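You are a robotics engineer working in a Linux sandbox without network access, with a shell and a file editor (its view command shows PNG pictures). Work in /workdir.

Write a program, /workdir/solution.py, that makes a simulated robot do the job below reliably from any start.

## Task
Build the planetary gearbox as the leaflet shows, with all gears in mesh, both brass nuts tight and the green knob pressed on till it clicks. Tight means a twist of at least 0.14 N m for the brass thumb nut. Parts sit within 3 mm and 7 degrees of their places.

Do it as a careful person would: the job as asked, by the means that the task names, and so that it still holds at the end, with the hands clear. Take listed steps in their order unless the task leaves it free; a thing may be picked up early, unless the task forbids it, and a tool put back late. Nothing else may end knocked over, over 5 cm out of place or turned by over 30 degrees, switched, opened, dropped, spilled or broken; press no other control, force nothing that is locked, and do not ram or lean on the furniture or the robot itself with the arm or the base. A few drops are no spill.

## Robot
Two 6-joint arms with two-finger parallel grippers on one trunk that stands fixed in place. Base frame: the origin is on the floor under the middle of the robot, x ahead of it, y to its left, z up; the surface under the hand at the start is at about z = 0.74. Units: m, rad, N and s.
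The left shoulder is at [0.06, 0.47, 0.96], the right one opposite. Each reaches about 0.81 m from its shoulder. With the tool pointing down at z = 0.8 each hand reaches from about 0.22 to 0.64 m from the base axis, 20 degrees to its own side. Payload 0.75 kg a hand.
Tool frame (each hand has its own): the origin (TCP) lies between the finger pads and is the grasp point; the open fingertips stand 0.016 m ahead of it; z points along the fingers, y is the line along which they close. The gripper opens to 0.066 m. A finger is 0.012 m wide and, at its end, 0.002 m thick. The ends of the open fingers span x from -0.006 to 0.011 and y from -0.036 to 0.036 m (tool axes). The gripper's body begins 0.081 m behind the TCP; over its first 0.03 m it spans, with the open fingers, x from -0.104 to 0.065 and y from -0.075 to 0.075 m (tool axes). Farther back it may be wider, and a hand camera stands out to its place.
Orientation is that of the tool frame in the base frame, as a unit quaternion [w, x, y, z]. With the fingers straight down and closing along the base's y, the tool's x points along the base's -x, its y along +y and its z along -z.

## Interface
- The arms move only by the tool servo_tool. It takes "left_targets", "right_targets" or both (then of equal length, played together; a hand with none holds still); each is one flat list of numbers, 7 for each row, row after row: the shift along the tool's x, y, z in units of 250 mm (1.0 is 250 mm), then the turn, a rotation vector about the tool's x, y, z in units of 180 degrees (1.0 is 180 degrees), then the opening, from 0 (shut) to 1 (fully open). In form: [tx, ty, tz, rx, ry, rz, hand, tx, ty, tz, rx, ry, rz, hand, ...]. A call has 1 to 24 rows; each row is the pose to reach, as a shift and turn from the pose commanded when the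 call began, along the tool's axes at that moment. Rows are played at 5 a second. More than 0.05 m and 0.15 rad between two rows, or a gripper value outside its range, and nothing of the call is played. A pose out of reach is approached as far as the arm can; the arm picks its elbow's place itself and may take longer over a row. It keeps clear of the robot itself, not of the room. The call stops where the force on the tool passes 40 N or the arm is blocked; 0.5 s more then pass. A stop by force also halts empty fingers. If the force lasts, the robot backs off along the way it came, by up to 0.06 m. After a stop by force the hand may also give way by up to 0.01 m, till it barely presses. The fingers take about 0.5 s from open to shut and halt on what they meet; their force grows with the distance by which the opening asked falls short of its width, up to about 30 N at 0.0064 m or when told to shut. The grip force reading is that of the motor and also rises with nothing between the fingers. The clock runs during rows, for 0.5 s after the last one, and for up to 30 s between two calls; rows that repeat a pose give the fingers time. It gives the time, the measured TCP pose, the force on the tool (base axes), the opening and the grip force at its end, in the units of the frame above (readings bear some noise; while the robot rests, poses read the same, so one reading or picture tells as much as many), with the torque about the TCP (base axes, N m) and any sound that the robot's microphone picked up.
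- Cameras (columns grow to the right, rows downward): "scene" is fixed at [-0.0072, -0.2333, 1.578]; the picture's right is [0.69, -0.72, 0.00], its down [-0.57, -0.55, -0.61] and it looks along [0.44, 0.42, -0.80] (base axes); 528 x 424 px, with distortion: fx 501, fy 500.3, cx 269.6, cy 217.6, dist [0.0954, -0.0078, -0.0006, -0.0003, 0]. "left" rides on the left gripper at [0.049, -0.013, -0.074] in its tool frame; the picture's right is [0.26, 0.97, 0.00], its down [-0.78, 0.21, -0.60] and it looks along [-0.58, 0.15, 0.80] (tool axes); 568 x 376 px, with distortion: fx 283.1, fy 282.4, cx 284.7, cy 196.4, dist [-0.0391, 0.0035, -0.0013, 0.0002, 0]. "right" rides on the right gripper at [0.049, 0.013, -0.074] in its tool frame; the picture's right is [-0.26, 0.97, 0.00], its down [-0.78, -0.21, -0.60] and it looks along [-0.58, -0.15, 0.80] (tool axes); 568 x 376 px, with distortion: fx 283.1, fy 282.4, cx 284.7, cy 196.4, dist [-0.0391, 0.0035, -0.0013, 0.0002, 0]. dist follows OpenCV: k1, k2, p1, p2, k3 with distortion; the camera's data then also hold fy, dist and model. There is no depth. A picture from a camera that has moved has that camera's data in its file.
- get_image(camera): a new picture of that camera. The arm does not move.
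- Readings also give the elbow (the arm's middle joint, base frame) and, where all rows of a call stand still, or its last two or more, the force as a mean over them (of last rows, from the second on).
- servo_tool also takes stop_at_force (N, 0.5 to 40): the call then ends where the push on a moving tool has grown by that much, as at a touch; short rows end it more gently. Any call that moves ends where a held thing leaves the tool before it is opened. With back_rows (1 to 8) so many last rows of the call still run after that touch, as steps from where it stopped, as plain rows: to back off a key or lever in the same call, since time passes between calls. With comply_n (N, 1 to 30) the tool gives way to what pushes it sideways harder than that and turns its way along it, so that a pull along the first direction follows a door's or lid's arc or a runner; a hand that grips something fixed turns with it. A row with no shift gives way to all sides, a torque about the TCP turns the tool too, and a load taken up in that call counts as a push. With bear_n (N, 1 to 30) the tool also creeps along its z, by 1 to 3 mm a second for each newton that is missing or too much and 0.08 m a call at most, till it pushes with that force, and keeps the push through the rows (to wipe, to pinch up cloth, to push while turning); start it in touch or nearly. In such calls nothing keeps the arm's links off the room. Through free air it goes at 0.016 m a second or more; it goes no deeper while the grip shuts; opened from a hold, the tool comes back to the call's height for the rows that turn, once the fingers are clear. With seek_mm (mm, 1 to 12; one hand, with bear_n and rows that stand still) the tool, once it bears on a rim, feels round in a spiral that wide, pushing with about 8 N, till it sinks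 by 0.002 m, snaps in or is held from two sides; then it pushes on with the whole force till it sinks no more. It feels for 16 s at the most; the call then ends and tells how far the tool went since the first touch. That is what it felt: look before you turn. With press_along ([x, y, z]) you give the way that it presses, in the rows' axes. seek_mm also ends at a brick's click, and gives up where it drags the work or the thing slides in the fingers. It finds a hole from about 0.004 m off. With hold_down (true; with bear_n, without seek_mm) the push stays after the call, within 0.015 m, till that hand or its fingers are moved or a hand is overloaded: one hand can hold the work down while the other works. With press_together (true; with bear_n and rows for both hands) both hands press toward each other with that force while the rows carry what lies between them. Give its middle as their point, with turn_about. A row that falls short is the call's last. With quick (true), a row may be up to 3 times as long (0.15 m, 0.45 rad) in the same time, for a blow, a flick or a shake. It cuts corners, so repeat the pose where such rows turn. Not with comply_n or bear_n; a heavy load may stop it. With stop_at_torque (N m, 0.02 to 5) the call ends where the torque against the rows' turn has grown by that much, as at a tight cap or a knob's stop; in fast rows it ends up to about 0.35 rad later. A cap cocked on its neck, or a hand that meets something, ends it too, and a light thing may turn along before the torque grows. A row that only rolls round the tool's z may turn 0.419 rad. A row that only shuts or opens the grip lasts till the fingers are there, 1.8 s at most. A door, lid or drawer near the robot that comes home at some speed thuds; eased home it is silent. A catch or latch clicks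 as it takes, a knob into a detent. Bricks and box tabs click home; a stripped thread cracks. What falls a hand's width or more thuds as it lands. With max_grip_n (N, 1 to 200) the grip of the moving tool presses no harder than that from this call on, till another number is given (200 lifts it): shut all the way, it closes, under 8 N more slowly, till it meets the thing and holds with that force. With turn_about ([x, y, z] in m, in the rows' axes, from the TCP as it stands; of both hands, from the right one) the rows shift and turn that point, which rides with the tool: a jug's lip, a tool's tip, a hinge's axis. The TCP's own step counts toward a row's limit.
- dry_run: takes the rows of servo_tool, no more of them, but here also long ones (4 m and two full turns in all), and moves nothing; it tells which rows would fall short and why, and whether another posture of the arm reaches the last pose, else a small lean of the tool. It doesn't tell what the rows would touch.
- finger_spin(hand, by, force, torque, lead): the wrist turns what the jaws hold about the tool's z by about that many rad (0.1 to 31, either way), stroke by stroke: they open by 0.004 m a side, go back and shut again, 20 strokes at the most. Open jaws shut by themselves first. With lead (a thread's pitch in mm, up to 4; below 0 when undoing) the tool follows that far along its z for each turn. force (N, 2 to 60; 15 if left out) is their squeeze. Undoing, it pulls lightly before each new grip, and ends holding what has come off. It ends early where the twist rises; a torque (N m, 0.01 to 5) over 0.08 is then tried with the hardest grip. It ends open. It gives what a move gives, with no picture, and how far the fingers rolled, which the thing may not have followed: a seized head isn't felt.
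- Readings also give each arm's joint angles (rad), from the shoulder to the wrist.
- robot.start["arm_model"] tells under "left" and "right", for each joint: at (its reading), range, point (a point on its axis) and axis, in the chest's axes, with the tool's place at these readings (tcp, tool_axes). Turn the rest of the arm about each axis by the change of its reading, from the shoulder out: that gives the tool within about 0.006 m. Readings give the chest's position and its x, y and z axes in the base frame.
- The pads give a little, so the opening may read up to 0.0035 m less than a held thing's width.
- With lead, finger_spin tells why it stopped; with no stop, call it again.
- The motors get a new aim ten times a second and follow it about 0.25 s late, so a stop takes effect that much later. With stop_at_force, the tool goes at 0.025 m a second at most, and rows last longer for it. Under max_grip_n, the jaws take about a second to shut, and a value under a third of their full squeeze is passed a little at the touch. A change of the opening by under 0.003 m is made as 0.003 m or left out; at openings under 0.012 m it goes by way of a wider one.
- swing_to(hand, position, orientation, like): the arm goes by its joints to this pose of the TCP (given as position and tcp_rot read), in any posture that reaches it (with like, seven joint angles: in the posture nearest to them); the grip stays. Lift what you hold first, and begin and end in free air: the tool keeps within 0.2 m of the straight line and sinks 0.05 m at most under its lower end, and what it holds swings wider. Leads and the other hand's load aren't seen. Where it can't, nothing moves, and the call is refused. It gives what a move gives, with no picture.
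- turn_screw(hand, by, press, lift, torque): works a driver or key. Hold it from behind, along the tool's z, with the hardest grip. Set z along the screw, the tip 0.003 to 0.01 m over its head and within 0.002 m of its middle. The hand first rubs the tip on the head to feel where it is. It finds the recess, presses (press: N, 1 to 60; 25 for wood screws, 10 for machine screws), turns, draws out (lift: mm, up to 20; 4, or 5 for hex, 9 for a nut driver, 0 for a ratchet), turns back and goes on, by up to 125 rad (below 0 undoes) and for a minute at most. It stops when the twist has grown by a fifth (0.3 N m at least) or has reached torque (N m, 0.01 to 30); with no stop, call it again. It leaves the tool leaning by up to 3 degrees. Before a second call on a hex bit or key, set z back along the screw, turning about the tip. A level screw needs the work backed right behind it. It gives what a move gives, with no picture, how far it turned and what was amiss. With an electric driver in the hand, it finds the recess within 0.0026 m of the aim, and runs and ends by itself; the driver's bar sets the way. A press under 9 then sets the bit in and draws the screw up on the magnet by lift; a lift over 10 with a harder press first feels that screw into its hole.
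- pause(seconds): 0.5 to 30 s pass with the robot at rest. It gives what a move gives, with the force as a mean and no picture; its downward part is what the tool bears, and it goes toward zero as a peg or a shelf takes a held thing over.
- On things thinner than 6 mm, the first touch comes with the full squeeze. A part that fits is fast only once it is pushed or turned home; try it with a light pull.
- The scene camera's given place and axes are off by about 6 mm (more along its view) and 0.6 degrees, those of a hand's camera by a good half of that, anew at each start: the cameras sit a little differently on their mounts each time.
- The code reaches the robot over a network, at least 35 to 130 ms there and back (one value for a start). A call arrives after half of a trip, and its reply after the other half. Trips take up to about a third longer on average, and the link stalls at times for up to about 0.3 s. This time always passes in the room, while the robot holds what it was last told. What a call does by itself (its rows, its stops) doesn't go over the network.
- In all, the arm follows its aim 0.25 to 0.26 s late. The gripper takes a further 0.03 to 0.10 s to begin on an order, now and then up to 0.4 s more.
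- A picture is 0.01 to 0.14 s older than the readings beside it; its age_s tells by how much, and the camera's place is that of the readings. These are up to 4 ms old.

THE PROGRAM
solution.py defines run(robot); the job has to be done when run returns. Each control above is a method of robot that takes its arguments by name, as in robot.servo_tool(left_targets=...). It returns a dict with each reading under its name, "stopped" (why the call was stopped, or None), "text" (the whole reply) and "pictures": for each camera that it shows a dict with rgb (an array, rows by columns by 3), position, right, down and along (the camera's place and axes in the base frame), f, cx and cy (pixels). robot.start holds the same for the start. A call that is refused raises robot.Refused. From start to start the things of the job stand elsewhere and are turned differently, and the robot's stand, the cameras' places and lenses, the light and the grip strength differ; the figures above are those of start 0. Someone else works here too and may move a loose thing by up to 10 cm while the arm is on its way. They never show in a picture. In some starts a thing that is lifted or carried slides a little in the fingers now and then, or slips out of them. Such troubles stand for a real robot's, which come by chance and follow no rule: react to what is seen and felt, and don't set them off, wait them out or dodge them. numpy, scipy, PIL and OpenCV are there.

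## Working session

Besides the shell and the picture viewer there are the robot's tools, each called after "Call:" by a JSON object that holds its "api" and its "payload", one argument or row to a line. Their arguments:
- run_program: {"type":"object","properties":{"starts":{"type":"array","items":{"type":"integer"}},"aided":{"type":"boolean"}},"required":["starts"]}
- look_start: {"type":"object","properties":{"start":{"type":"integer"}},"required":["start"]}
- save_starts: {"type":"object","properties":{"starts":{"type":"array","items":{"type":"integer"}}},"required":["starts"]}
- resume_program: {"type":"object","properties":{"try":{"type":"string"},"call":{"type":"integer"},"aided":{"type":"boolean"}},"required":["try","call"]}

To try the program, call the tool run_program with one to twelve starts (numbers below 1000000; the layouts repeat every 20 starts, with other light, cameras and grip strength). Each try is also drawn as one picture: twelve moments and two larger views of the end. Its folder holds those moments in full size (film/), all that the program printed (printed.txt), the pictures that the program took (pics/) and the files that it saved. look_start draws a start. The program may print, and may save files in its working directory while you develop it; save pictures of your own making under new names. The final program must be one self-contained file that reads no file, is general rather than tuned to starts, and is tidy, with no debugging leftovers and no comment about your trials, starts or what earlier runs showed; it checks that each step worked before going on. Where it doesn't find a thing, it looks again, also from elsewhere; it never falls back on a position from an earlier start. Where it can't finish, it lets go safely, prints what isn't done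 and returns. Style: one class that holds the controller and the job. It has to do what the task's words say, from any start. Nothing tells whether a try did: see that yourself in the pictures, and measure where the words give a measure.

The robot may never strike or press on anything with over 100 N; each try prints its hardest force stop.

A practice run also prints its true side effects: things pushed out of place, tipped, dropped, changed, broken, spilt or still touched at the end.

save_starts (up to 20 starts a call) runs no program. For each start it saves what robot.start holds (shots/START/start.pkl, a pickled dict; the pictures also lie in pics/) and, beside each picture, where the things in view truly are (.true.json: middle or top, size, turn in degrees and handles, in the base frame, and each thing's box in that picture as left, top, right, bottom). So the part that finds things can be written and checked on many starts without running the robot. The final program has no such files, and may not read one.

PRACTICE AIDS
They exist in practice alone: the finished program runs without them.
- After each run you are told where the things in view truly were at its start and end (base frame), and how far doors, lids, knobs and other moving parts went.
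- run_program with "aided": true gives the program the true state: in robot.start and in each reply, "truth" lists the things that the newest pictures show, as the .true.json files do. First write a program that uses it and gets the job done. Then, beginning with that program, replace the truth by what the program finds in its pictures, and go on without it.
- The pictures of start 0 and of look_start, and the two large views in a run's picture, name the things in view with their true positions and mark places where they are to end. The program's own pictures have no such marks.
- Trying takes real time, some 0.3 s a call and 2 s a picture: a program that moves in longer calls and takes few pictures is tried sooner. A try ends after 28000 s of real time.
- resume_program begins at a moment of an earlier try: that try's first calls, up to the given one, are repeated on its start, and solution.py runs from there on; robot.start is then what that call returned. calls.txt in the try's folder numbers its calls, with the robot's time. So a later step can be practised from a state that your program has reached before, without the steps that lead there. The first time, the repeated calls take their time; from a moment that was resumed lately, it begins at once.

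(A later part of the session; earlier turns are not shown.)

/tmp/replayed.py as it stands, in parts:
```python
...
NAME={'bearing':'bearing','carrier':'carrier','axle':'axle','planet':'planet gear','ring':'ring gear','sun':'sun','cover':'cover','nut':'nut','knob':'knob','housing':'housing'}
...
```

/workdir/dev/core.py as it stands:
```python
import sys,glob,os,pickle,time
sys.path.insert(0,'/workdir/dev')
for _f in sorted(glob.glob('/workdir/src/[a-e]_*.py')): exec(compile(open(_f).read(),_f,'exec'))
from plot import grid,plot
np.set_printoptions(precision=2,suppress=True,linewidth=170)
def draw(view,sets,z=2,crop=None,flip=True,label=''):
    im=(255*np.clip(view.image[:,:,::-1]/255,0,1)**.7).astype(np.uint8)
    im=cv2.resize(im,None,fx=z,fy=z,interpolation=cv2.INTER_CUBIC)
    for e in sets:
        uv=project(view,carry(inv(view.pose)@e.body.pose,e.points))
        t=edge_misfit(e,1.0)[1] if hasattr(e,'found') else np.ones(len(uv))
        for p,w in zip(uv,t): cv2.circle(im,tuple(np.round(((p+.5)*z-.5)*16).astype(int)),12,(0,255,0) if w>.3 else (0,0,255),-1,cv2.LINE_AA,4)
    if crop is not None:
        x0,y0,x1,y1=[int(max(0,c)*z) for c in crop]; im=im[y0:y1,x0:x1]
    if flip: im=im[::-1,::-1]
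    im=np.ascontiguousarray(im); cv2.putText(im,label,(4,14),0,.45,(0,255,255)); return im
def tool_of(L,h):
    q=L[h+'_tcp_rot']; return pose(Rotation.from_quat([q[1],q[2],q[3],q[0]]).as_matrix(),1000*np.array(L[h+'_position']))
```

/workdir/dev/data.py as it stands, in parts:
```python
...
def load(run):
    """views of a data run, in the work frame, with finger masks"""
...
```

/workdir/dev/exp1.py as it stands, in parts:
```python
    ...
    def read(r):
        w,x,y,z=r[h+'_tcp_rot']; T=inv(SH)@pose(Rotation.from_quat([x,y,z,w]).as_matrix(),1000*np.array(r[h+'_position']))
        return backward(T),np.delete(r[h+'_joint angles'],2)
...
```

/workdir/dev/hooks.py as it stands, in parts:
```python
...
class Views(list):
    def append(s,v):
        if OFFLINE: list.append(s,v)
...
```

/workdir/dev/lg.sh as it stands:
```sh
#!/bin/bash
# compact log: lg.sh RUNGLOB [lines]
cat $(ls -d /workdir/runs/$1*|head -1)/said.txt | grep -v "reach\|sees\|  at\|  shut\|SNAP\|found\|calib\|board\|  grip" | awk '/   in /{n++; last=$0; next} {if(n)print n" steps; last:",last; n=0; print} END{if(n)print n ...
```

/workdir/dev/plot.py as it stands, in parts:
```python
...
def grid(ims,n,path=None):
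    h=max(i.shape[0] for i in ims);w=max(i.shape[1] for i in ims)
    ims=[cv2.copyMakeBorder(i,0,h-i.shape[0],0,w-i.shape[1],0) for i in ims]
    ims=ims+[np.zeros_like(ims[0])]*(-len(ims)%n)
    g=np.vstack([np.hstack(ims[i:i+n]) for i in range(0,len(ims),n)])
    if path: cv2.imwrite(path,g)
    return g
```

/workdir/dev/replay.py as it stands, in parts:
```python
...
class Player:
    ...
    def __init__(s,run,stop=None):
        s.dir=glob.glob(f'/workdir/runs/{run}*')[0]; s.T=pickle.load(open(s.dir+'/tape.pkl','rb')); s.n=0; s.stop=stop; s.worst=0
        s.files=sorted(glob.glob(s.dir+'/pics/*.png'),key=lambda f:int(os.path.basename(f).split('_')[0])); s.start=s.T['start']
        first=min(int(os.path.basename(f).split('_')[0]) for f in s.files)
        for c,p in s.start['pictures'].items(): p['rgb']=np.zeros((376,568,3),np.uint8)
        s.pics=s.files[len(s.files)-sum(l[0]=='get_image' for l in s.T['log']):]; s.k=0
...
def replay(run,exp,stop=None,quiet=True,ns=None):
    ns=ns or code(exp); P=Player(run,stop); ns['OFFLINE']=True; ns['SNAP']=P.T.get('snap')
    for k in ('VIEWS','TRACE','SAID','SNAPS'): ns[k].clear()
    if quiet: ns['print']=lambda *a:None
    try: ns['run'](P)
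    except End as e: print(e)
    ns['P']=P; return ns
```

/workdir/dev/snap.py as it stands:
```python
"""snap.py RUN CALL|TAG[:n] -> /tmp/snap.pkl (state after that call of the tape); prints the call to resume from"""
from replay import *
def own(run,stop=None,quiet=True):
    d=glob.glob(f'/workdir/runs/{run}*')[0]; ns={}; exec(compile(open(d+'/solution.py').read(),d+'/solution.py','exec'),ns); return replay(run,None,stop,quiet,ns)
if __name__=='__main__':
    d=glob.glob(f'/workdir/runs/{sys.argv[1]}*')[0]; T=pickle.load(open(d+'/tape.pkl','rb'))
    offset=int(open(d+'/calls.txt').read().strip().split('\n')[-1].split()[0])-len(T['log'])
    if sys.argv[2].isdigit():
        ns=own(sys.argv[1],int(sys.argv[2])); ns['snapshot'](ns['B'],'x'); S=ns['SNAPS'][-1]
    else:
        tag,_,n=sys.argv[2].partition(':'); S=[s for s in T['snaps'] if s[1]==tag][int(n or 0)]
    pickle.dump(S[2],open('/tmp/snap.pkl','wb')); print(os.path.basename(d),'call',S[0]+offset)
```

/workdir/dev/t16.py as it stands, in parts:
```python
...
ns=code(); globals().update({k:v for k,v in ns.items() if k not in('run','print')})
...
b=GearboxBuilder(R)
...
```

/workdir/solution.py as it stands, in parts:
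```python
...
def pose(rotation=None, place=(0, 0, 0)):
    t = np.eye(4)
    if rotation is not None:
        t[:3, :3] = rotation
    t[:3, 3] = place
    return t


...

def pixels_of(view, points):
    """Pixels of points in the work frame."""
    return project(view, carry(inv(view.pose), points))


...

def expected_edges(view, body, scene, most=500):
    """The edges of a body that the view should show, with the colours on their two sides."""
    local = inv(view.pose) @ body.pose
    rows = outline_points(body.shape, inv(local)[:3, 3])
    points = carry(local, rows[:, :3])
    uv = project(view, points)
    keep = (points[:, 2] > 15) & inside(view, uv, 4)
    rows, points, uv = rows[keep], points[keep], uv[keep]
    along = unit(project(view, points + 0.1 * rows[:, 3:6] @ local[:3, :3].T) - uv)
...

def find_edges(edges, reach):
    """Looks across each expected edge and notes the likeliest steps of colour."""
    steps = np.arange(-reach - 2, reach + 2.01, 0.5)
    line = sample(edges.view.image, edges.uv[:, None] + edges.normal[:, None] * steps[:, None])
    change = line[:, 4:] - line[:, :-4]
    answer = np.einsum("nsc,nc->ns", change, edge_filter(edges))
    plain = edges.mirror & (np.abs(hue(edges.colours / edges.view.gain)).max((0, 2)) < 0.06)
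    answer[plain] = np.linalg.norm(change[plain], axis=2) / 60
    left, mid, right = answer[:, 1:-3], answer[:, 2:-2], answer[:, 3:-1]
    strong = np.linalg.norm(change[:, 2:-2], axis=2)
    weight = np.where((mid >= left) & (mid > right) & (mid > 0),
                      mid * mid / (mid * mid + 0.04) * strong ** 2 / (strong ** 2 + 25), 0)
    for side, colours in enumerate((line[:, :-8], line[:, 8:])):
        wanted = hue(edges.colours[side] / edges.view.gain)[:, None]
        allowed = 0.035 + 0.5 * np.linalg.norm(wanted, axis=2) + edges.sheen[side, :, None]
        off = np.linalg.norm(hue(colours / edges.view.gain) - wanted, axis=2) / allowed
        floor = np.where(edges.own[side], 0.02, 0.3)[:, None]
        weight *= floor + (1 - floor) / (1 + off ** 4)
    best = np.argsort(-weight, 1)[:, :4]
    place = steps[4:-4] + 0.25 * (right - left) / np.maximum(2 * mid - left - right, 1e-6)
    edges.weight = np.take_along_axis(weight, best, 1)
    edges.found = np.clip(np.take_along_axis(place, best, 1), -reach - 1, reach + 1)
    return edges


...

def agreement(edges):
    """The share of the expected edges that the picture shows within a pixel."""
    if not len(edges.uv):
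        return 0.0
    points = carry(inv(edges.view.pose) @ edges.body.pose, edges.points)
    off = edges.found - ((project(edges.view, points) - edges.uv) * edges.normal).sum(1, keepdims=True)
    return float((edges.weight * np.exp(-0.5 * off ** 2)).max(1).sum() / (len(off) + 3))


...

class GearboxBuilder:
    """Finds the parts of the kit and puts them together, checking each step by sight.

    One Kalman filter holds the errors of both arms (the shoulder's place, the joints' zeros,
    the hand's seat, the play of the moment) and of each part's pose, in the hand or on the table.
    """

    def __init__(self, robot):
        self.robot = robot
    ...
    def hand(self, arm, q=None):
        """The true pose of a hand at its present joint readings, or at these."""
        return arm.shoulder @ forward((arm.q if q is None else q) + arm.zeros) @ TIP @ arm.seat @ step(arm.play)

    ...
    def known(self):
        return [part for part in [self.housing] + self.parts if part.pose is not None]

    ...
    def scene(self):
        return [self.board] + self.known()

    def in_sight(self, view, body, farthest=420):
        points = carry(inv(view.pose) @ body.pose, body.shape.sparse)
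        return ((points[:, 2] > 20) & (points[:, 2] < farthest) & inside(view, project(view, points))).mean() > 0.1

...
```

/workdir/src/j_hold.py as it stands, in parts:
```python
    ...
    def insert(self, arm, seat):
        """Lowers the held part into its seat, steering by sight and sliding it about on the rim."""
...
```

```bash
cd /workdir; cat > dev/see.py <<'E'
"""see.py RUN KIND CALL,CALL,... [half size] [zoom]: crops round a part, without and with the model's edges"""
from snap import *
from core import draw
run,kind,calls=sys.argv[1],sys.argv[2],[int(c) for c in sys.argv[3].split(',')]; R=int(sys.argv[4]) if len(sys.argv)>4 else 40; Z=float(sys.argv[5]) if len(sys.argv)>5 else 2.5
d=glob.glob(f'/workdir/runs/{run}*')[0]; ns={}; exec(compile(open(d+'/solution.py').read(),d+'/solution.py','exec'),ns)
G=ns['GearboxBuilder']; old=G.match; A=[];Bm=[]
def match(b,view):
    v=old(b,view); n=len(ns['TAPE'].log)
    if n in calls:
        tip=b.hand(v.arm)[:3,3]; p=min([p for p in b.known() if p.kind==kind],key=lambda p:np.linalg.norm(p.pose[:3,3]-tip))
        u,w=ns['pixels_of'](v,ns['carry'](p.pose,p.shape.middle)); c=(u-R,w-R,u+R,w+R)
        S=[ns['find_edges'](e,3) for e in [ns['expected_edges'](v,o,b.scene()) for o in b.known() if b.in_sight(v,o)] if len(e.uv)>2]
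        print(n,v.scores.get(id(p)),[(round(ns['agreement'](e),2),len(e.uv)) for e in S if e.body is p])
        A.append(draw(v,[],Z,c,label=str(n))); Bm.append(draw(v,S,Z,c))
    return v
G.match=match; replay(run,None,max(calls)+1,True,ns); grid(A+Bm,len(A),'/workdir/v/a.png')
E
grep -n "sees axle" runs/033_start101/said.txt | sed -n '14,26p' | cut -c1-120; time python dev/see.py 033_start101 axle 310,314,317,333 50 3
```

```text
235:[288]   sees axle 0.66 28 err [ 0.8 -0.1 -1.6] true [-27.  16.  28.] tilt 1/0
240:[295]   sees axle 0.21 120 err [-0.8 -0.7  0. ] true [-154.   21.   -7.] tilt 90/90
245:[302]   sees axle 0.24 109 err [ 4.3 -0.2  0.9] true [-154.   21.   -7.] tilt 90/90
246:[304]   sees axle 0.23 109 err [ 3.8 -0.   1.6] true [-154.   21.   -7.] tilt 90/90
253:[311]   sees axle 0.22 93 err [3.6 0.1 1.7] true [-154.   21.   -7.] tilt 89/90
256:[314]   sees axle 0.22 61 err [3.5 0.6 2.1] true [-154.   18.   18.] tilt 89/91
260:[317]   sees axle 0.22 47 err [-1.1 -0.9 -2. ] true [ -1. -28.  56.] tilt 2/3
261:[319]   sees axle 0.16 42 err [-1.6 -1.3 -1.6] true [  1. -26.  47.] tilt 1/4
263:[321]   sees axle 0.14 43 err [-1.7 -1.  -1.5] true [  0. -28.  41.] tilt 1/4
265:[323]   sees axle 0.12 42 err [-1.6 -0.9 -2.2] true [  1. -28.  43.] tilt 1/4
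267:[325]   sees axle 0.13 41 err [-1.6 -1.2 -1.7] true [  1. -28.  41.] tilt 1/4
269:[327]   sees axle 0.14 43 err [-1.3 -1.2 -1.7] true [  0. -29.  36.] tilt 1/3
271:[329]   sees axle 0.12 46 err [-1.4 -1.1 -1.7] true [  2. -28.  38.] tilt 1/4
314 (0.21881699436906316, 61) [(0.12, 58)]
317 (0.21928699803671378, 47) [(0.07, 43)]
333 (0.13903041379552744, 45) [(0.07, 44)]
end of tape
real	1m12.133s
user	1m13.728s
sys	0m1.424s
```

View /workdir/v/a.png

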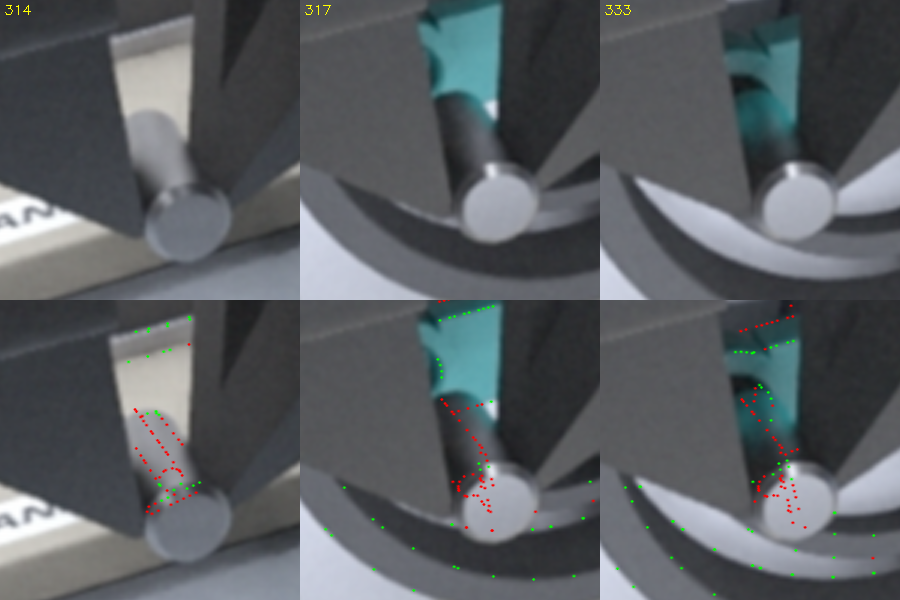

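```bash
cd /workdir; dev/lg.sh 033_start102 40; echo; grep "  at\|  shut" runs/033_start102/said.txt | tail -6| tr -s ' '; echo; dev/lg.sh 033_start103 50
```

```text
[58] inspect sun [0.41 0.38 0.36] err [0.5 0.5 1.3] true [ -48. -390. 1.] tilt 116/117
[64] inspect bearing [0.6 0.63] err [ 0. 0. -0.2] true [-40. 112. 4.] tilt 1/0
[64] == bearing left 15.00 0.20 True [0.35 0.17 5.05]
[76] place 0.10 True [ 0.04 -0.15 9.99] 13.73
10 steps; last: [99] in [-0.1 0.61] 2.00 -0.00 tilt 4.05 F 5.40 3
[103] left [-0.01 -0.82 2.12 -2.77 0.01 -0. ] err [ 0.4 -0.3 2.1] true [ 0. -1. 10.] tilt 3/0
[107] inspect carrier [0.57 0.59 0.57] err [9.6 8.2 2.6] true [-144. 218. -2.] tilt 15/15
[107] == carrier left 14.67 0.32 True [-9.12 15.8 9.83]
[117] TROUBLE the fingers did not close on the carrier as planned
[122] inspect carrier [0.55 0.58 0.57] err [9.5 8.1 2.4] true [-144. 218. -2.] tilt 16/15
[122] == carrier left 14.57 0.32 True [-9.12 15.8 9.83]
[133] TROUBLE the fingers did not close on the carrier as planned
[138] inspect carrier [0.57 0.6 0.59] err [9.5 8.1 2.3] true [-144. 218. -2.] tilt 15/15
[138] == carrier left 14.71 0.32 True [-9.12 15.8 9.83]
[149] TROUBLE the fingers did not close on the carrier as planned
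[154] inspect carrier [0.57 0.59 0.59] err [10.5 7.5 2.8] true [-144. 219. -2.] tilt 16/15
[154] == carrier left 14.02 0.31 True [-9.12 15.8 9.83]
[165] TROUBLE the fingers did not close on the carrier as planned
[170] inspect carrier [0.56 0.59 0.59] err [10.4 7.7 2.6] true [-144. 219. -2.] tilt 16/15
[170] == carrier left 14.15 0.31 True [-9.12 15.8 9.83]
[182] TROUBLE the fingers did not close on the carrier as planned
[187] inspect carrier [0.56 0.59 0.57] err [10.4 7.6 2.6] true [-144. 219. -2.] tilt 16/15
[187] == carrier left 14.28 0.31 True [-9.12 15.8 9.83]
[198] TROUBLE the fingers did not close on the carrier as planned

[163] at [ 0.17 0.14 -0.53 -0.1 -0.68 0.22]
[164] shut 19.60 16 [ 0.22 0.16 -0.34 -0.09 -0.57 0.11]
[180] at [ 0.01 -0.3 -0.51 0.32 -0.39 0.34]
[181] shut 19.60 16 [-0.04 -0.11 -0.44 0.33 -0.38 0.23]
[196] at [ 0.33 0.35 -0.22 0.31 -0.62 0.36]
[197] shut 19.50 16 [ 0.27 0.47 -0.05 0.31 -0.62 0.37]

[57] inspect bearing [0.44 0.46 0.18] err [ 0.4 -0.3 1. ] true [-135. 118. 0.] tilt 51/51
[57] == bearing left 35.53 0.89 True [-0.38 0.07 5.05]
[66] TROUBLE the fingers did not close on the bearing as planned
[71] inspect bearing [0.48 0.5 0.22] err [ 0.3 -0.3 -0. ] true [-135. 118. 0.] tilt 50/51
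[71] == bearing left 34.70 0.84 True [-0.38 0.06 5.05]
[75] TROUBLE the bearing is not where it was
[85] inspect bearing [0.41 0.41 0.22] err [ 0.4 -0.4 0.2] true [-135. 118. 0.] tilt 50/50
[85] == bearing left 34.71 0.85 True [-0.38 0.07 5.05]
[94] TROUBLE the fingers did not close on the bearing as planned
[100] inspect bearing [0.39 0.22] err [ 1.1 -1.6 -1.8] true [-138. 118. -1.] tilt 39/38
[115] inspect bearing [0.18 0.4 ] err [ 30.6 -11.4 11.7] true [-138. 118. -1.] tilt 49/38
[115] == bearing left 33.93 0.57 True [ 0.12 -0.37 5.05]
[127] STOP left stopped in row 7 (left hand): the force on the tool passed its limit at 55 N (the readings are from after the stop); the commanded pose is now the measure
[144] TROUBLE the fingers did not close on the bearing as planned
[152] inspect bearing [0. 0.] err [ 41.7 -42.8 17.3] true [-148. 147. -8.] tilt 45/0
[166] inspect bearing [0. 0.] err [3.3 0.6 5.2] true [-148. 147. -8.] tilt 3/0
[171] inspect bearing [0. 0.] err [283.5 63.9 10. ] true [-148. 147. -8.] tilt 77/0
[178] inspect bearing [0. 0.] err [56.8 95. 22.3] true [-148. 147. -8.] tilt 86/0
[187] inspect bearing [0. 0.] err [-66.4 154.9 7.6] true [-148. 147. -8.] tilt 107/0
[194] inspect bearing [0. 0.] err [251.3 226. 8.4] true [-148. 147. -8.] tilt 116/0
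[210] STOP left stopped in row 5 (left hand): the force on the tool passed its limit at 47 N (the readings are from after the stop); the commanded pose is now the measure
[238] inspect bearing [0.56 0.59 0.01] err [ 0.4 -0.1 -0.1] true [-148. 147. -8.] tilt 3/0
[238] == bearing left 15.00 0.20 True [-0.39 0. 5.05]
[240] STOP left stopped in row 19 (left hand): the force on the tool passed its limit at 48 N (the readings are from after the stop); the commanded pose is now the measur
```

```bash
cd /workdir; dev/lg.sh 033_start106 400 | grep -v "stroke\|inspect" | cut -c1-150 | head -120
```

```text
[56] == bearing left 15.00 0.20 True [ 0.24 -0.3 5.05]
[67] place 0.11 True [ 0.11 -0.24 10.01] 14.15
9 steps; last: [87] in [-1.05 1.07] 3.00 0.01 tilt 10.87 F 2.96 3
[91] left [ 1.44 -1.39 3.13 -8.74 -8.1 -0. ] err [-0. -0.2 0.1] true [ 1. -1. 13.] tilt 12/13
[91] TROUBLE the bearing is not seen in its place
[97] left [ 1.47 -1.6 2.57 -9.84 -8.33 0. ] err [ 0. -0.3 -0.5] true [ 1. -1. 13.] tilt 13/13
[97] == bearing left 22.78 1.99 True [ 0.05 -0.09 5.91]
[119] place 0.46 True [ 0.02 -0.35 10.01] 10.21
9 steps; last: [139] in [-0.71 0.52] 1.54 0.00 tilt 2.02 F 6.34 3
[143] left [ 0.84 -0.53 1.92 -1.6 -2.61 0. ] err [ 0.3 -0.3 1.9] true [ 0. -1. 10.] tilt 3/0
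[147] == carrier left -1.06 0.91 True [-9.12 15.8 9.83]
[159] TROUBLE the fingers did not close on the carrier as planned
[165] == carrier left -1.50 0.94 True [-9.12 15.8 9.83]
[176] TROUBLE the fingers did not close on the carrier as planned
[182] == carrier left 0.06 0.92 True [15.57 0. 9.95]
[195] place 0.35 True [-0.32 -0.92 8.54] 34.06
9 steps; last: [215] in [0.53 0.43] -0.06 0.00 tilt 1.00 F 1.03 0
[219] left [-0.25 0.46 -0.57 0.08 0.63 0. ] err [-6.3 11.1 -0.2] true [ 6. -4. 15.] tilt 1/0
[223] == axle left 15.00 0.20 True [ 0.58 0.28 14.59]
[241] place 0.10 True [-26.26 -15.13 17.43] 15.16
7 steps; last: [259] in [1.54 0.18] 0.36 0.01 tilt 1.93 F -0.87 0
[263] left [ 0.52 -0.18 -0.16 0.23 -1.68 -0. ] err [-0.5 0. -0.3] true [-27. -14. 28.] tilt 2/0
[267] == axle left 34.98 2.44 True [0. 0. 7.]
[279] place 1.32 True [ 0.68 29.8 17.43] -54.97
6 steps; last: [294] in [0.61 0.04] -0.02 0.00 tilt 0.66 F 0.38 0
[298] TROUBLE the axle is not seen in its place
[305] left [-0.88 -0.66 -0.19 -2.32 4.42 -0. ] err [-0.2 -0. -0.2] true [ 2. 29. 28.] tilt 5/180
[309] == axle left 25.00 0.27 True [-0.45 -0.96 14.73]
[323] place 0.14 True [ 24.34 -17.76 17.68] 24.99
7 steps; last: [339] in [0.52 0.86] -0.58 0.00 tilt 0.55 F 0.08 0
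[343] left [-0.71 -0.97 -1.8 -1.99 1.59 0. ] err [-0.7 -0. -1.5] true [ 25. -16. 28.] tilt 2/0
[348] == planet left 40.00 2.84 True [ 1.39 -0.8 6.08]
[362] place 0.30 True [-26.98 -14.29 25.91] 40.74
9 steps; last: [382] in [0.11 0.65] 0.16 0.55 tilt 2.68 F -1.08 0
[386] left [ 0.24 -0.54 -0.17 -0.73 0.78 -0.75] err [ 0.4 -0.2 -0.3] true [-28. -14. 31.] tilt 1/0
[393] == planet right 15.00 3.42 False [0. 0.65 5.59]
[406] place 3.32 False [ -83. -171. 1.] 14.65
[421] == planet left 30.00 0.73 True [ 0.62 -1.08 5.83]
[438] place 0.20 True [ 1.22 29.44 25.97] 30.59
10 steps; last: [460] in [ 0.01 -0.69] -0.26 -2.83 tilt 3.85 F -0.21 0
[464] left [-0.18 -0.9 -1.05 -2.83 2.59 2.89] err [-0.2 0.2 -1.1] true [-1. 30. 31.] tilt 4/0
[469] == planet left 25.00 0.49 True [ 0.91 -0.53 5.73]
[482] place 0.14 True [ 25.88 -14.75 26.24] 25.32
10 steps; last: [504] in [ 0.28 -0.53] -0.32 -0.31 tilt 1.26 F -0.41 0
[508] left [ 0.58 0.17 -0.79 -0.07 -3.2 -0.04] err [ 0.6 -0.3 -0.6] true [ 25. -14. 31.] tilt 3/0
[512] teeth [3.59 0.81 0.02]
[512] TROUBLE a planet's teeth are in the ring's way
[517] left [-0.41 0.15 0.02 1.64 0.87 13.43] err [-0.4 0.3 0.1] true [-26. -16. 31.] tilt 2/0
[517] == planet left 13.68 0.20 True [ 0.56 -0.32 5.59]
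[539] place 0.10 True [-26.1 -15.58 26.08] 15.14
10 steps; last: [563] in [-0.48 0.3 ] 0.31 1.16 tilt 0.14 F -1.54 0
[567] left [ 0.86 0.23 0.41 0.68 -1.37 -0.23] err [-0.7 0.2 0.5] true [-25. -16. 31.] tilt 2/0
[572] teeth [0.2 1.03 0.06]
[577] == ring left 15.00 0.20 True [-47.21 11.98 4.59]
[588] place 0.10 True [-0.02 -0.64 25.91] 14.87
18 steps; last: [626] in [-0.32 -0.13] 0.22 -0.27 tilt 0.69 F 3.82 1
[630] left [ 0.43 0.04 0.32 -0.63 0.32 0.17] err [0.8 0.9 0.2] true [ 0. -1. 31.] tilt 1/0
[636] == sun right 15.00 3.09 False [-0.11 0.64 27.59]
[650] place 2.99 False [ -91. -177. 1.] 14.83
[666] == sun left 30.00 0.39 True [ 0.22 -1.23 27.83]
[685] place 0.16 True [ 0.24 -0.11 17.9 ] 28.88
12 steps; last: [713] in [-0.83 0.8 ] -0.68 0.43 tilt 1.78 F 0.51 0
[717] left [-0.24 -0.43 -1.87 0.13 1.08 -0.33] err [ 0.2 0.1 -2. ] true [ 0. -1. 40.] tilt 1/0
[726] == cover right 40.00 11.24 False [0.68 0.68 9.85]
[738] place 9.66 False [ -17. -180. 1.] 40.49
[741] STOP right stopped in row 17 (right hand): the held thing left the tool; the commanded pose is now the measured one []
[741] TROUBLE the cover slipped out of the fingers
[757] == cover left 40.00 5.17 True [ 20.76 -46.04 4.23]
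[770] place 0.29 True [-0.08 -0.36 40.92] 39.98
12 steps; last: [796] in [ 0.07 -0.34] -0.07 0.03 tilt 0.35 F 0.20 0
[800] left [-0.08 0.43 -0.17 0.13 -0.37 -0.1 ] err [-0.1 -0.5 0.3] true [ 0. 0. 44.] tilt 0/0
[807] == nut right -50.00 3.95 True [ 1.89 -0.34 6.89]
[820] place 2.81 True [ 0.11 -62.91 53.26] -49.78
10 steps; last: [842] in [-0.08 -0.38] 5.95 -0.00 tilt 0.88 F 2.46 3
[846] left [-0.5 -0.33 6.24 0.05 -0.49 -0. ] err [-0.9 -0.5 0.7] true [ 1. -62. 59.] tilt 0/0
[846] == screw left 78 -35.00
[1101] == nut left 15.01 0.21 True [ 0.27 -0.59 6.09]
[1115] place 0.10 True [-0.8 61.83 53.22] 13.60
6 steps; last: [1129] in [-0.12 -0.06] 6.38 0.00 tilt 1.87 F 3.93 3
[1133] left [-0.21 0.16 6.24 -1.79 0.85 -0. ] err [-0.3 0.7 0.6] true [ 0. 62. 59.] tilt 2/0
[1133] == screw left 270 -0.00
[1147] STOP left stopped in row 20 (left hand): the force on the tool passed its limit at 40 N (the readings are from after the stop); the commanded p
[1150] STOP left stopped in row 5 (left hand): the force on the tool passed its limit at 40 N (the readings are from after the stop); the commanded po
[1153] STOP left stopped in row 5 (left hand): the force on the tool passed its limit at 40 N (the readings are from after the stop); the commanded po
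[1166] TROUBLE the fingers did not close on the nut
[1168] STOP left stopped in row 4 (left hand): the force on the tool passed its limit at 40 N (the readings are from after the stop); the commanded po
[1171] STOP left stopped in row 4 (left hand): the force on the tool passed its limit at 40 N (the readings are from after the stop); the commanded po
[1173] left [-0.37 0.15 6.07 -0.21 3.01 -0. ] err [-0.7 0.3 0.5] true [ 0. 62. 59.] tilt 3/0
[1173] == screw left 270 -0.00
[1174] STOP left stopped in row 9 (left hand): the force on the tool passed its limit at 40 N (the readings are from after the stop); the commanded po
[1188] STOP left stopped in row 22 (left hand): the force on the tool passed its limit at 40 N (the readings are from after the stop); the commanded p
[1190] STOP left stopped in row 9 (left hand): the force on the tool passed its limit at 40 N (the readings are from after the stop); the commanded po
[1192] STOP left stopped in row 19 (left hand): the force on the tool passed its limit at 40 N (the readings are from after the stop); the commanded p
[1195] STOP left stopped in row 3 (left hand): the force on the tool passed its limit at 40 N (the readings are from after the stop); the commanded po
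[1208] TROUBLE the fingers did not close on the nut
[1213] left [ 0.66 -0.4 4.96 -2.72 -2.59 0. ] err [-0.1 0. 0.3] true [ 0. 62. 58.] tilt 4/0
[1213] == screw left 270 -0.00
[1216] STOP left stopped in row 2 (left hand): the force on the tool passed its limit at 40 N (the readings are from after the stop); the commanded po
[1233] STOP left stopped in row 6 (left hand): the force on the tool passed its limit at 40 N (the readings are from after the stop); the commanded po
[1250] STOP left stopped in row 6 (left hand): the force on the tool passed its limit at 40 N (the readings are from after the stop); the commanded po
[1252] STOP left stopped in row 10 (left hand): the force on the tool passed its limit at 40 N (the readings are from after the stop); the commanded p
[1258] STOP left stopped in row 5 (left hand): the force on the tool passed its limit at 40 N (the readings are from after the stop); the commanded po
[1267] TROUBLE the fingers did not close on the nut
[1268] STOP left stopped in row 3 (left hand): the force on the tool passed its limit at 40 N (the readings are from after the stop); the commanded po
[1273] left [ 0.25 -0.1 3.38 -1.18 -0.73 0. ] err [-0.2 0.2 0.8] true [ 0. 62. 56.] tilt 1/0
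[1273] == screw left 270 -0.00
[1275] STOP left stopped in row 10 (left hand): the force on the tool passed its limit at 40 N (the readings are from after the stop); the commanded p
[1289] STOP left stopped in row 7 (left hand): the force on the tool passed its limit at 40 N (the readings are from after the stop); the commanded po
[1291] STOP left stopped in row 10 (left hand): the force on the tool passed its limit at 40 N (the readings are from after the stop); the commanded p
[1293] STOP left stopped in row 8 (left hand): the force on the tool passed its limit at 40 N (the readings are from after the stop); the commanded po
[1296] STOP left stopped in row 13 (left hand): the force on the tool passed its limit at 40 N (the readings are from after the stop); the commanded p
[1304] TROUBLE the fingers did not close on the nut
[1309] left [ 0.84 0.07 2.26 0.49 -4.11 0. ] err [-0.1 0.3 -0.3] true [ 0. 62. 56.] tilt 4/0
[1309] == screw left 270 -0.00
[1336] STOP left stopped in row 8 (left hand): the force on the tool passed its limit at 40 N (the readings are from after the stop); the commanded po
[1338] STOP left stopped in row 10 (left hand): the force on the tool passed its limit at 40 N (the readings are from after the stop); the commanded p
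[1340] STOP left stopped in row 8 (left hand): the force on the tool passed its limit at 40 N (the readings are from after the stop); the commanded po
[1348] TROUBLE the fingers did not close on the nut
[1353] left [-0.6 -0.28 -0.94 2.18 3.81 0. ] err [-0.4 -0.3 -2.6] true [ 0. 62. 55.] tilt 4/0
[1353] == screw left 270 -0.00
```

```bash
cd /workdir; cat > dev/t26.py <<'E'
"""t26.py RUN NAME: prints when a thing's true pose changed"""
import pickle,sys,glob,numpy as np
T=pickle.load(open(glob.glob(f'/workdir/runs/{sys.argv[1]}*')[0]+'/tape.pkl','rb'))
last=None;lastk=0
for k,l in enumerate([(0,0,T['start'])]+T['log']):
    if isinstance(l[2],str): continue
    for t in l[2].get('truth') or []:
        if sys.argv[2] in t['name']:
            v=np.r_[1000*np.array(t['centre']),t['yaw'],t['tilt']]
            if last is None or np.abs(v-last).max()>1.5: print(lastk,'->',k,t['name'],v.round(0), t.get('size') if last is None else ''); last=v
            lastk=k
E
python dev/t26.py 033_start106 leaflet; grep -h "  shut" runs/033_start10*/said.txt | awk '$4==16' | cut -c1-100
python - <<'E'
import pickle,numpy as np
T=pickle.load(open('/workdir/runs/033_start106/tape.pkl','rb'))
for k in (900,1140,1146,1147,1150,1153): 
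    r=T['log'][k-1][2]; print(k,T['log'][k-1][0],r['left_joint angles'],r['left_contact_force'])
T=pickle.load(open('/workdir/runs/033_start103/tape.pkl','rb'))
for k in range(122,150): 
    n,a,r=T['log'][k-1]
    print(k,n,r if isinstance(r,str) else (r['left_joint angles'],r['left_contact_force'],r['left_width'],(r['stopped'] or '')[:50]))
E
```

```text
[218]   shut 15.10 16 [ 1.45  0.44 -0.1  -0.22  0.47  0.12]
[116]   shut 19.50 16 [ 0.49  0.1  -0.32  0.26 -0.64  0.25]
[132]   shut 19.50 16 [ 0.18 -0.03  0.21  0.16 -0.46  0.17]
[148]   shut 19.20 16 [-0.12  0.39  0.23 -0.12 -0.48 -0.08]
[164]   shut 19.60 16 [ 0.22  0.16 -0.34 -0.09 -0.57  0.11]
[181]   shut 19.60 16 [-0.04 -0.11 -0.44  0.33 -0.38  0.23]
[197]   shut 19.50 16 [ 0.27  0.47 -0.05  0.31 -0.62  0.37]
[158]   shut 19.40 16 [-0.51  0.08  0.82 -0.61 -0.13 -0.23]
[175]   shut 19.80 16 [-0.32  0.45  0.03 -0.67  0.13  0.32]
[193]   shut 15.50 16 [ 0.04 -0.74  0.27  0.72  0.02  0.32]
[160]   shut 15.00 16 [-0.06  0.48  0.25 -0.38 -0.09  0.24]
900 servo_tool [0.522, 0.983, 0.0, 0.874, 0.611, 0.892, -1.101] [-14.4, 8.8, 3.6]
1140 servo_tool [0.483, 1.025, 0.0, 0.67, 0.068, 1.422, 2.892] [-14.8, 6.9, 2.2]
1146 servo_tool [0.483, 1.026, 0.0, 0.681, 0.094, 1.396, -1.826] [-13.5, 6.6, 1.0]
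1147 servo_tool [0.483, 1.028, 0.0, 0.667, 0.084, 1.381, -0.058] [1.6, -0.9, 0.4]
1150 servo_tool [0.482, 1.004, 0.0, 0.625, 0.089, 1.447, 0.232] [-21.6, 11.1, -3.2]
1153 servo_tool [0.482, 1.002, 0.0, 0.632, 0.091, 1.442, 0.429] [-14.7, 5.8, -1.1]
122 servo_tool ([1.016, 0.33, 0.0, 2.295, -0.628, 0.417, -0.459], [10.0, -5.1, 2.3], 0.0359, '')
123 servo_tool ([1.016, 0.33, 0.0, 2.297, -0.628, 0.415, -0.459], [9.0, -5.2, 2.2], 0.0359, '')
124 servo_tool ([1.016, 0.33, 0.0, 2.304, -0.723, 0.412, -0.349], [2.9, -5.9, 9.2], 0.0359, '')
125 servo_tool ([0.607, -0.028, 0.0, 2.457, 1.466, 0.791, -3.058], [-3.3, -1.6, -8.5], 0.0359, '')
126 servo_tool ([0.665, -0.098, 0.0, 2.389, 1.197, 0.747, -2.642], [1.1, 0.1, -1.8], 0.0359, '')
127 servo_tool ([0.771, 0.41, 0.0, 2.138, 0.705, 0.323, -2.206], [2.5, -3.7, -0.4], 0.0359, 'stopped in row 7 (left hand): the force on the too')
128 swing_to ([0.789, 0.449, 0.0, 2.065, 0.749, 0.433, -2.267], [7.3, -13.3, -1.8], 0.0354, 'stopped (left hand): the force on the tool passed ')
129 servo_tool ([0.929, 0.429, 0.0, 2.232, -0.33, 0.997, -0.627], [2.1, -4.0, 6.0], 0.0359, '')
130 servo_tool ([0.941, 0.204, 0.0, 1.431, 0.365, 1.62, -0.773], [-1.0, 3.7, 2.1], 0.0359, '')
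131 servo_tool ([0.953, 0.204, 0.0, 1.433, 0.365, 1.604, -0.768], [4.8, -4.5, 7.0], 0.0359, '')
132 servo_tool ([1.107, 0.143, 0.0, 1.573, -0.108, 1.388, -0.593], [6.0, -10.7, 4.9], 0.0359, '')
133 servo_tool ([1.122, 0.154, 0.0, 1.574, -0.407, 1.403, -0.461], [-2.7, 7.2, -1.4], 0.0359, '')
134 servo_tool ([1.138, 0.188, 0.0, 1.573, -0.538, 1.501, -0.449], [-4.8, 11.3, -3.5], 0.0359, '')
135 servo_tool ([1.15, 0.213, 0.0, 1.571, -0.585, 1.562, -0.464], [-5.5, 14.9, -4.4], 0.0359, '')
136 servo_tool ([1.155, 0.229, 0.0, 1.567, -0.613, 1.597, -0.473], [-2.6, 8.6, -1.5], 0.0359, '')
137 servo_tool ([1.164, 0.246, 0.0, 1.566, -0.63, 1.62, -0.478], [-2.8, 8.3, -0.8], 0.0359, '')
138 servo_tool ([1.169, 0.26, 0.0, 1.562, -0.648, 1.639, -0.48], [-4.3, 9.7, -0.5], 0.0359, '')
139 servo_tool ([1.176, 0.278, 0.0, 1.562, -0.661, 1.646, -0.478], [-2.8, 7.7, -0.8], 0.0359, '')
140 servo_tool ([1.182, 0.295, 0.0, 1.559, -0.675, 1.669, -0.478], [-5.3, 16.5, -3.6], 0.0359, '')
141 servo_tool ([1.189, 0.305, 0.0, 1.559, -0.689, 1.67, -0.475], [-2.7, 11.6, -2.4], 0.0359, '')Traceback (most recent call last):
  File "<stdin>", line 8, in <module>
KeyError: 'left_joint angles'
```

```bash
cd /workdir; grep -n "sees carrier" runs/033_start102/said.txt | head -4 | cut -c1-120;  grep -n "sees carrier" runs/033_start106/said.txt | head -4| cut -c1-120; grep "sees bearing\|  at\|  shut" runs/033_start103/said.txt | head -24 | cut -c1-120
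```

```text
61:[109]   sees carrier 0.49 193 err [9.7 7.8 2.5] true [-144.  218.   -2.] tilt 16/15
62:[111]   sees carrier 0.44 205 err [9.6 7.7 2.5] true [-144.  218.   -2.] tilt 16/15
66:[115]   sees carrier 0.38 234 err [9.6 7.7 2.3] true [-144.  218.   -2.] tilt 16/15
73:[124]   sees carrier 0.51 211 err [9.6 7.8 2.5] true [-144.  218.   -2.] tilt 17/15
107:[149]   sees carrier 0.55 212 err [ 3.7 11.7  5.6] true [-126.  126.    8.] tilt 38/37
108:[151]   sees carrier 0.59 230 err [ 3.6 11.6  5.8] true [-126.  126.    8.] tilt 38/37
114:[157]   sees carrier 0.61 207 err [ 3.8 11.7  5.6] true [-126.  126.    8.] tilt 38/37
121:[167]   sees carrier 0.59 227 err [ 3.4 11.6  5.7] true [-125.  126.    8.] tilt 38/37
[59]   sees bearing 0.49 153 err [ 0.4 -0.3  0.5] true [-135.  118.    0.] tilt 52/51
[61]   sees bearing 0.41 36 err [ 0.5 -0.3  0.5] true [-135.  118.    0.] tilt 51/51
[64]   sees bearing 0.54 31 err [ 0.4 -0.4  0.8] true [-135.  118.    0.] tilt 52/51
[64]   at [  8.32 -36.91  -9.13   9.6  -17.24  -5.48]
[65]   shut 0.00 26 [  7.89 -36.28  -9.64   9.54 -17.13  -5.39]
[75]   sees bearing 0 0 err [ 0.3 -0.3 -0. ] true [-135.  118.    0.] tilt 50/51
[87]   sees bearing 0.50 261 err [ 0.1 -0.6 -0. ] true [-135.  118.    0.] tilt 49/50
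[89]   sees bearing 0.52 234 err [ 0.2 -0.8 -0.8] true [-135.  118.    0.] tilt 47/50
[92]   sees bearing 0.48 153 err [ 0.3 -0.8 -1.1] true [-135.  118.    0.] tilt 48/50
[92]   at [-11.66 -23.32  -8.64   2.62 -12.98 -59.98]
[93]   shut 0.00 26 [-11.19 -22.59  -8.3    2.33 -13.   -59.8 ]
[118]   sees bearing 0.29 85 err [ 31.5 -13.9  10.5] true [-138.  118.   -1.] tilt 44/38
[121]   sees bearing 0.30 97 err [ 31.7 -13.8  10.3] true [-138.  118.   -1.] tilt 45/38
[142]   sees bearing 0 0 err [ 41.7 -42.8  17.3] true [-148.  147.   -8.] tilt 45/0
[142]   at [ 116.11   -4.25 -205.45  -48.46    0.42   23.61]
[143]   shut 0.00 26 [ 115.48   -4.06 -204.67  -48.4     0.52   23.62]
```

```bash
cd /workdir; awk '/\[57\] ==/{f=1} f' runs/033_start103/said.txt | head -12 | cut -c1-120;  awk '/\[85\] ==/{f=1} f' runs/033_start103/said.txt | head -12 | cut -c1-120; python - <<'E'
import pickle,numpy as np
T=pickle.load(open('/workdir/runs/033_start103/tape.pkl','rb'))
for k in range(58,66): 
    n,a,r=T['log'][k-1]
    if n=='servo_tool': print(k,n,r['left_joint angles'],r['left_contact_force'],r['left_position'],len(a['left_targets'])//7)
T=pickle.load(open('/workdir/runs/033_start106/tape.pkl','rb'))
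print(set(t['name'] for l in T['log'] if not isinstance(l[2],str) for t in l[2].get('truth') or []))
E
cat > dev/pic.py <<'E'
"""pic.py RUN CALL,CALL [cols]: the pictures taken at or after these calls"""
import sys,glob,os,cv2,numpy as np
sys.path.insert(0,'/workdir/dev')
from plot import grid
d=glob.glob(f'/workdir/runs/{sys.argv[1]}*')[0]; F=sorted(glob.glob(d+'/pics/*.png'),key=lambda f:int(os.path.basename(f).split('_')[0]))
I=[]
for c in sys.argv[2].split(','):
    f=next(f for f in F if int(os.path.basename(f).split('_')[0])>=int(c)); im=cv2.imread(f)[:,:,::-1].copy()
    if len(sys.argv)>4: x0,y0,x1,y1=map(int,sys.argv[4].split(',')); im=cv2.resize(im[y0:y1,x0:x1],None,fx=2,fy=2,interpolation=cv2.INTER_CUBIC)
    cv2.putText(im,os.path.basename(f),(4,14),0,.5,(255,255,0)); I.append(im)
grid(I,int(sys.argv[3]) if len(sys.argv)>3 else 2,'/workdir/v/a.png')
E
cat dev/plot.py | head -20; python dev/pic.py 033_start102 111,115,119,121
```

```text
[57] == bearing left 35.53 0.89 True [-0.38  0.07  5.05]
[58] STOP left None ["left hand out of reach, approached as far as the arm can: row 8 (row 8: the arm would meet the rob
[59]   sees bearing 0.49 153 err [ 0.4 -0.3  0.5] true [-135.  118.    0.] tilt 52/51
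[60] STOP left None ["left hand out of reach, approached as far as the arm can: row 4 (row 4: the arm would meet the rob
[61]   sees bearing 0.41 36 err [ 0.5 -0.3  0.5] true [-135.  118.    0.] tilt 51/51
[62] STOP left None ["left hand out of reach, approached as far as the arm can: row 9 (row 9: the arm would meet the rob
[62]    reach [ -4.81 -36.39] 16.48 2.00
[63] STOP left None ["left hand out of reach, approached as far as the arm can: row 1 (row 1: the arm would meet the rob
[63]    reach [ -4.72 -36.51] 16.64 3.40
[64]   sees bearing 0.54 31 err [ 0.4 -0.4  0.8] true [-135.  118.    0.] tilt 52/51
[64]   at [  8.32 -36.91  -9.13   9.6  -17.24  -5.48]
[65]   shut 0.00 26 [  7.89 -36.28  -9.64   9.54 -17.13  -5.39]
[85] == bearing left 34.71 0.85 True [-0.38  0.07  5.05]
[86] STOP left None ["left hand out of reach, approached as far as the arm can: row 12 (row 12: the arm would meet the r
[87]   sees bearing 0.50 261 err [ 0.1 -0.6 -0. ] true [-135.  118.    0.] tilt 49/50
[88] STOP left None ["left hand out of reach, approached as far as the arm can: row 9 (row 9: the arm would meet the rob
[89]   sees bearing 0.52 234 err [ 0.2 -0.8 -0.8] true [-135.  118.    0.] tilt 47/50
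[90] STOP left None ["left hand out of reach, approached as far as the arm can: row 3 (row 3: the arm would meet the rob
[90]    reach [ 28.31 -26.41] 7.22 -3.70
[91]    reach [ 11.53 -24.12] 3.09 6.65
[92]   sees bearing 0.48 153 err [ 0.3 -0.8 -1.1] true [-135.  118.    0.] tilt 48/50
[92]   at [-11.66 -23.32  -8.64   2.62 -12.98 -59.98]
[93]   shut 0.00 26 [-11.19 -22.59  -8.3    2.33 -13.   -59.8 ]
[94] TROUBLE the fingers did not close on the bearing as planned
58 servo_tool [1.08, 0.351, 0.0, 2.182, -0.749, 0.742, -1.407] [4.4, -4.5, 6.5] [0.2984, 0.2188, 0.7979] 15
60 servo_tool [1.028, 0.372, 0.0, 2.159, -0.618, 0.757, -1.503] [3.5, -2.2, 6.8] [0.2973, 0.2301, 0.7889] 9
62 servo_tool [1.023, 0.382, 0.0, 2.162, -0.569, 0.747, -1.553] [13.7, -7.9, 7.3] [0.291, 0.232, 0.7823] 14
63 servo_tool [1.023, 0.382, 0.0, 2.162, -0.571, 0.747, -1.552] [13.9, -8.3, 8.7] [0.2909, 0.2321, 0.7824] 7
65 servo_tool [1.025, 0.382, 0.0, 2.164, -0.571, 0.747, -1.552] [11.4, -4.1, 7.2] [0.2902, 0.2316, 0.7824] 2
{'black ball bearing', 'orange planet gear', 'teal planet carrier', 'blue cloth', 'brass thumb nut', 'yellow sun gear', 'white gearbox cover', 'steel planet axle', 'green drive knob', 'black gearbox housing', 'gearbox kit board', 'grey ring gear'}
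import numpy as np,cv2
COL=[(200,0,0),(0,0,220),(0,150,0),(150,0,150),(0,150,200),(0,0,0)]
def plot(series,title='',w=520,h=300,line=False):
    im=np.full((h,w,3),255,np.uint8)
    X=np.concatenate([np.asarray(s[0],float) for s in series]);Y=np.concatenate([np.asarray(s[1],float) for s in series])
    x0,x1,y0,y1=X.min(),X.max()+1e-9,Y.min(),Y.max()+1e-9
    f=lambda x,y:(int(50+(x-x0)/(x1-x0)*(w-60)),int(h-25-(y-y0)/(y1-y0)*(h-45)))
    for t in np.linspace(0,1,5):
        y=y0+t*(y1-y0);x=x0+t*(x1-x0)
        cv2.line(im,f(x0,y),f(x1,y),(220,220,220));cv2.putText(im,'%.3g'%y,(2,f(x0,y)[1]+4),0,.38,(0,0,0))
        cv2.line(im,f(x,y0),f(x,y1),(220,220,220));cv2.putText(im,'%.4g'%x,(f(x,y0)[0]-22,h-8),0,.38,(0,0,0))
    for k,s in enumerate(series):
        P=[f(a,b) for a,b in zip(s[0],s[1])]
        for p in P: cv2.circle(im,p,2,COL[k%6],-1)
        if line: cv2.polylines(im,[np.array(P)],False,COL[k%6])
    cv2.putText(im,title,(60,14),0,.45,(0,0,0)); return im
def grid(ims,n,path=None):
    h=max(i.shape[0] for i in ims);w=max(i.shape[1] for i in ims)
    ims=[cv2.copyMakeBorder(i,0,h-i.shape[0],0,w-i.shape[1],0) for i in ims]
    ims=ims+[np.zeros_like(ims[0])]*(-len(ims)%n)
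```

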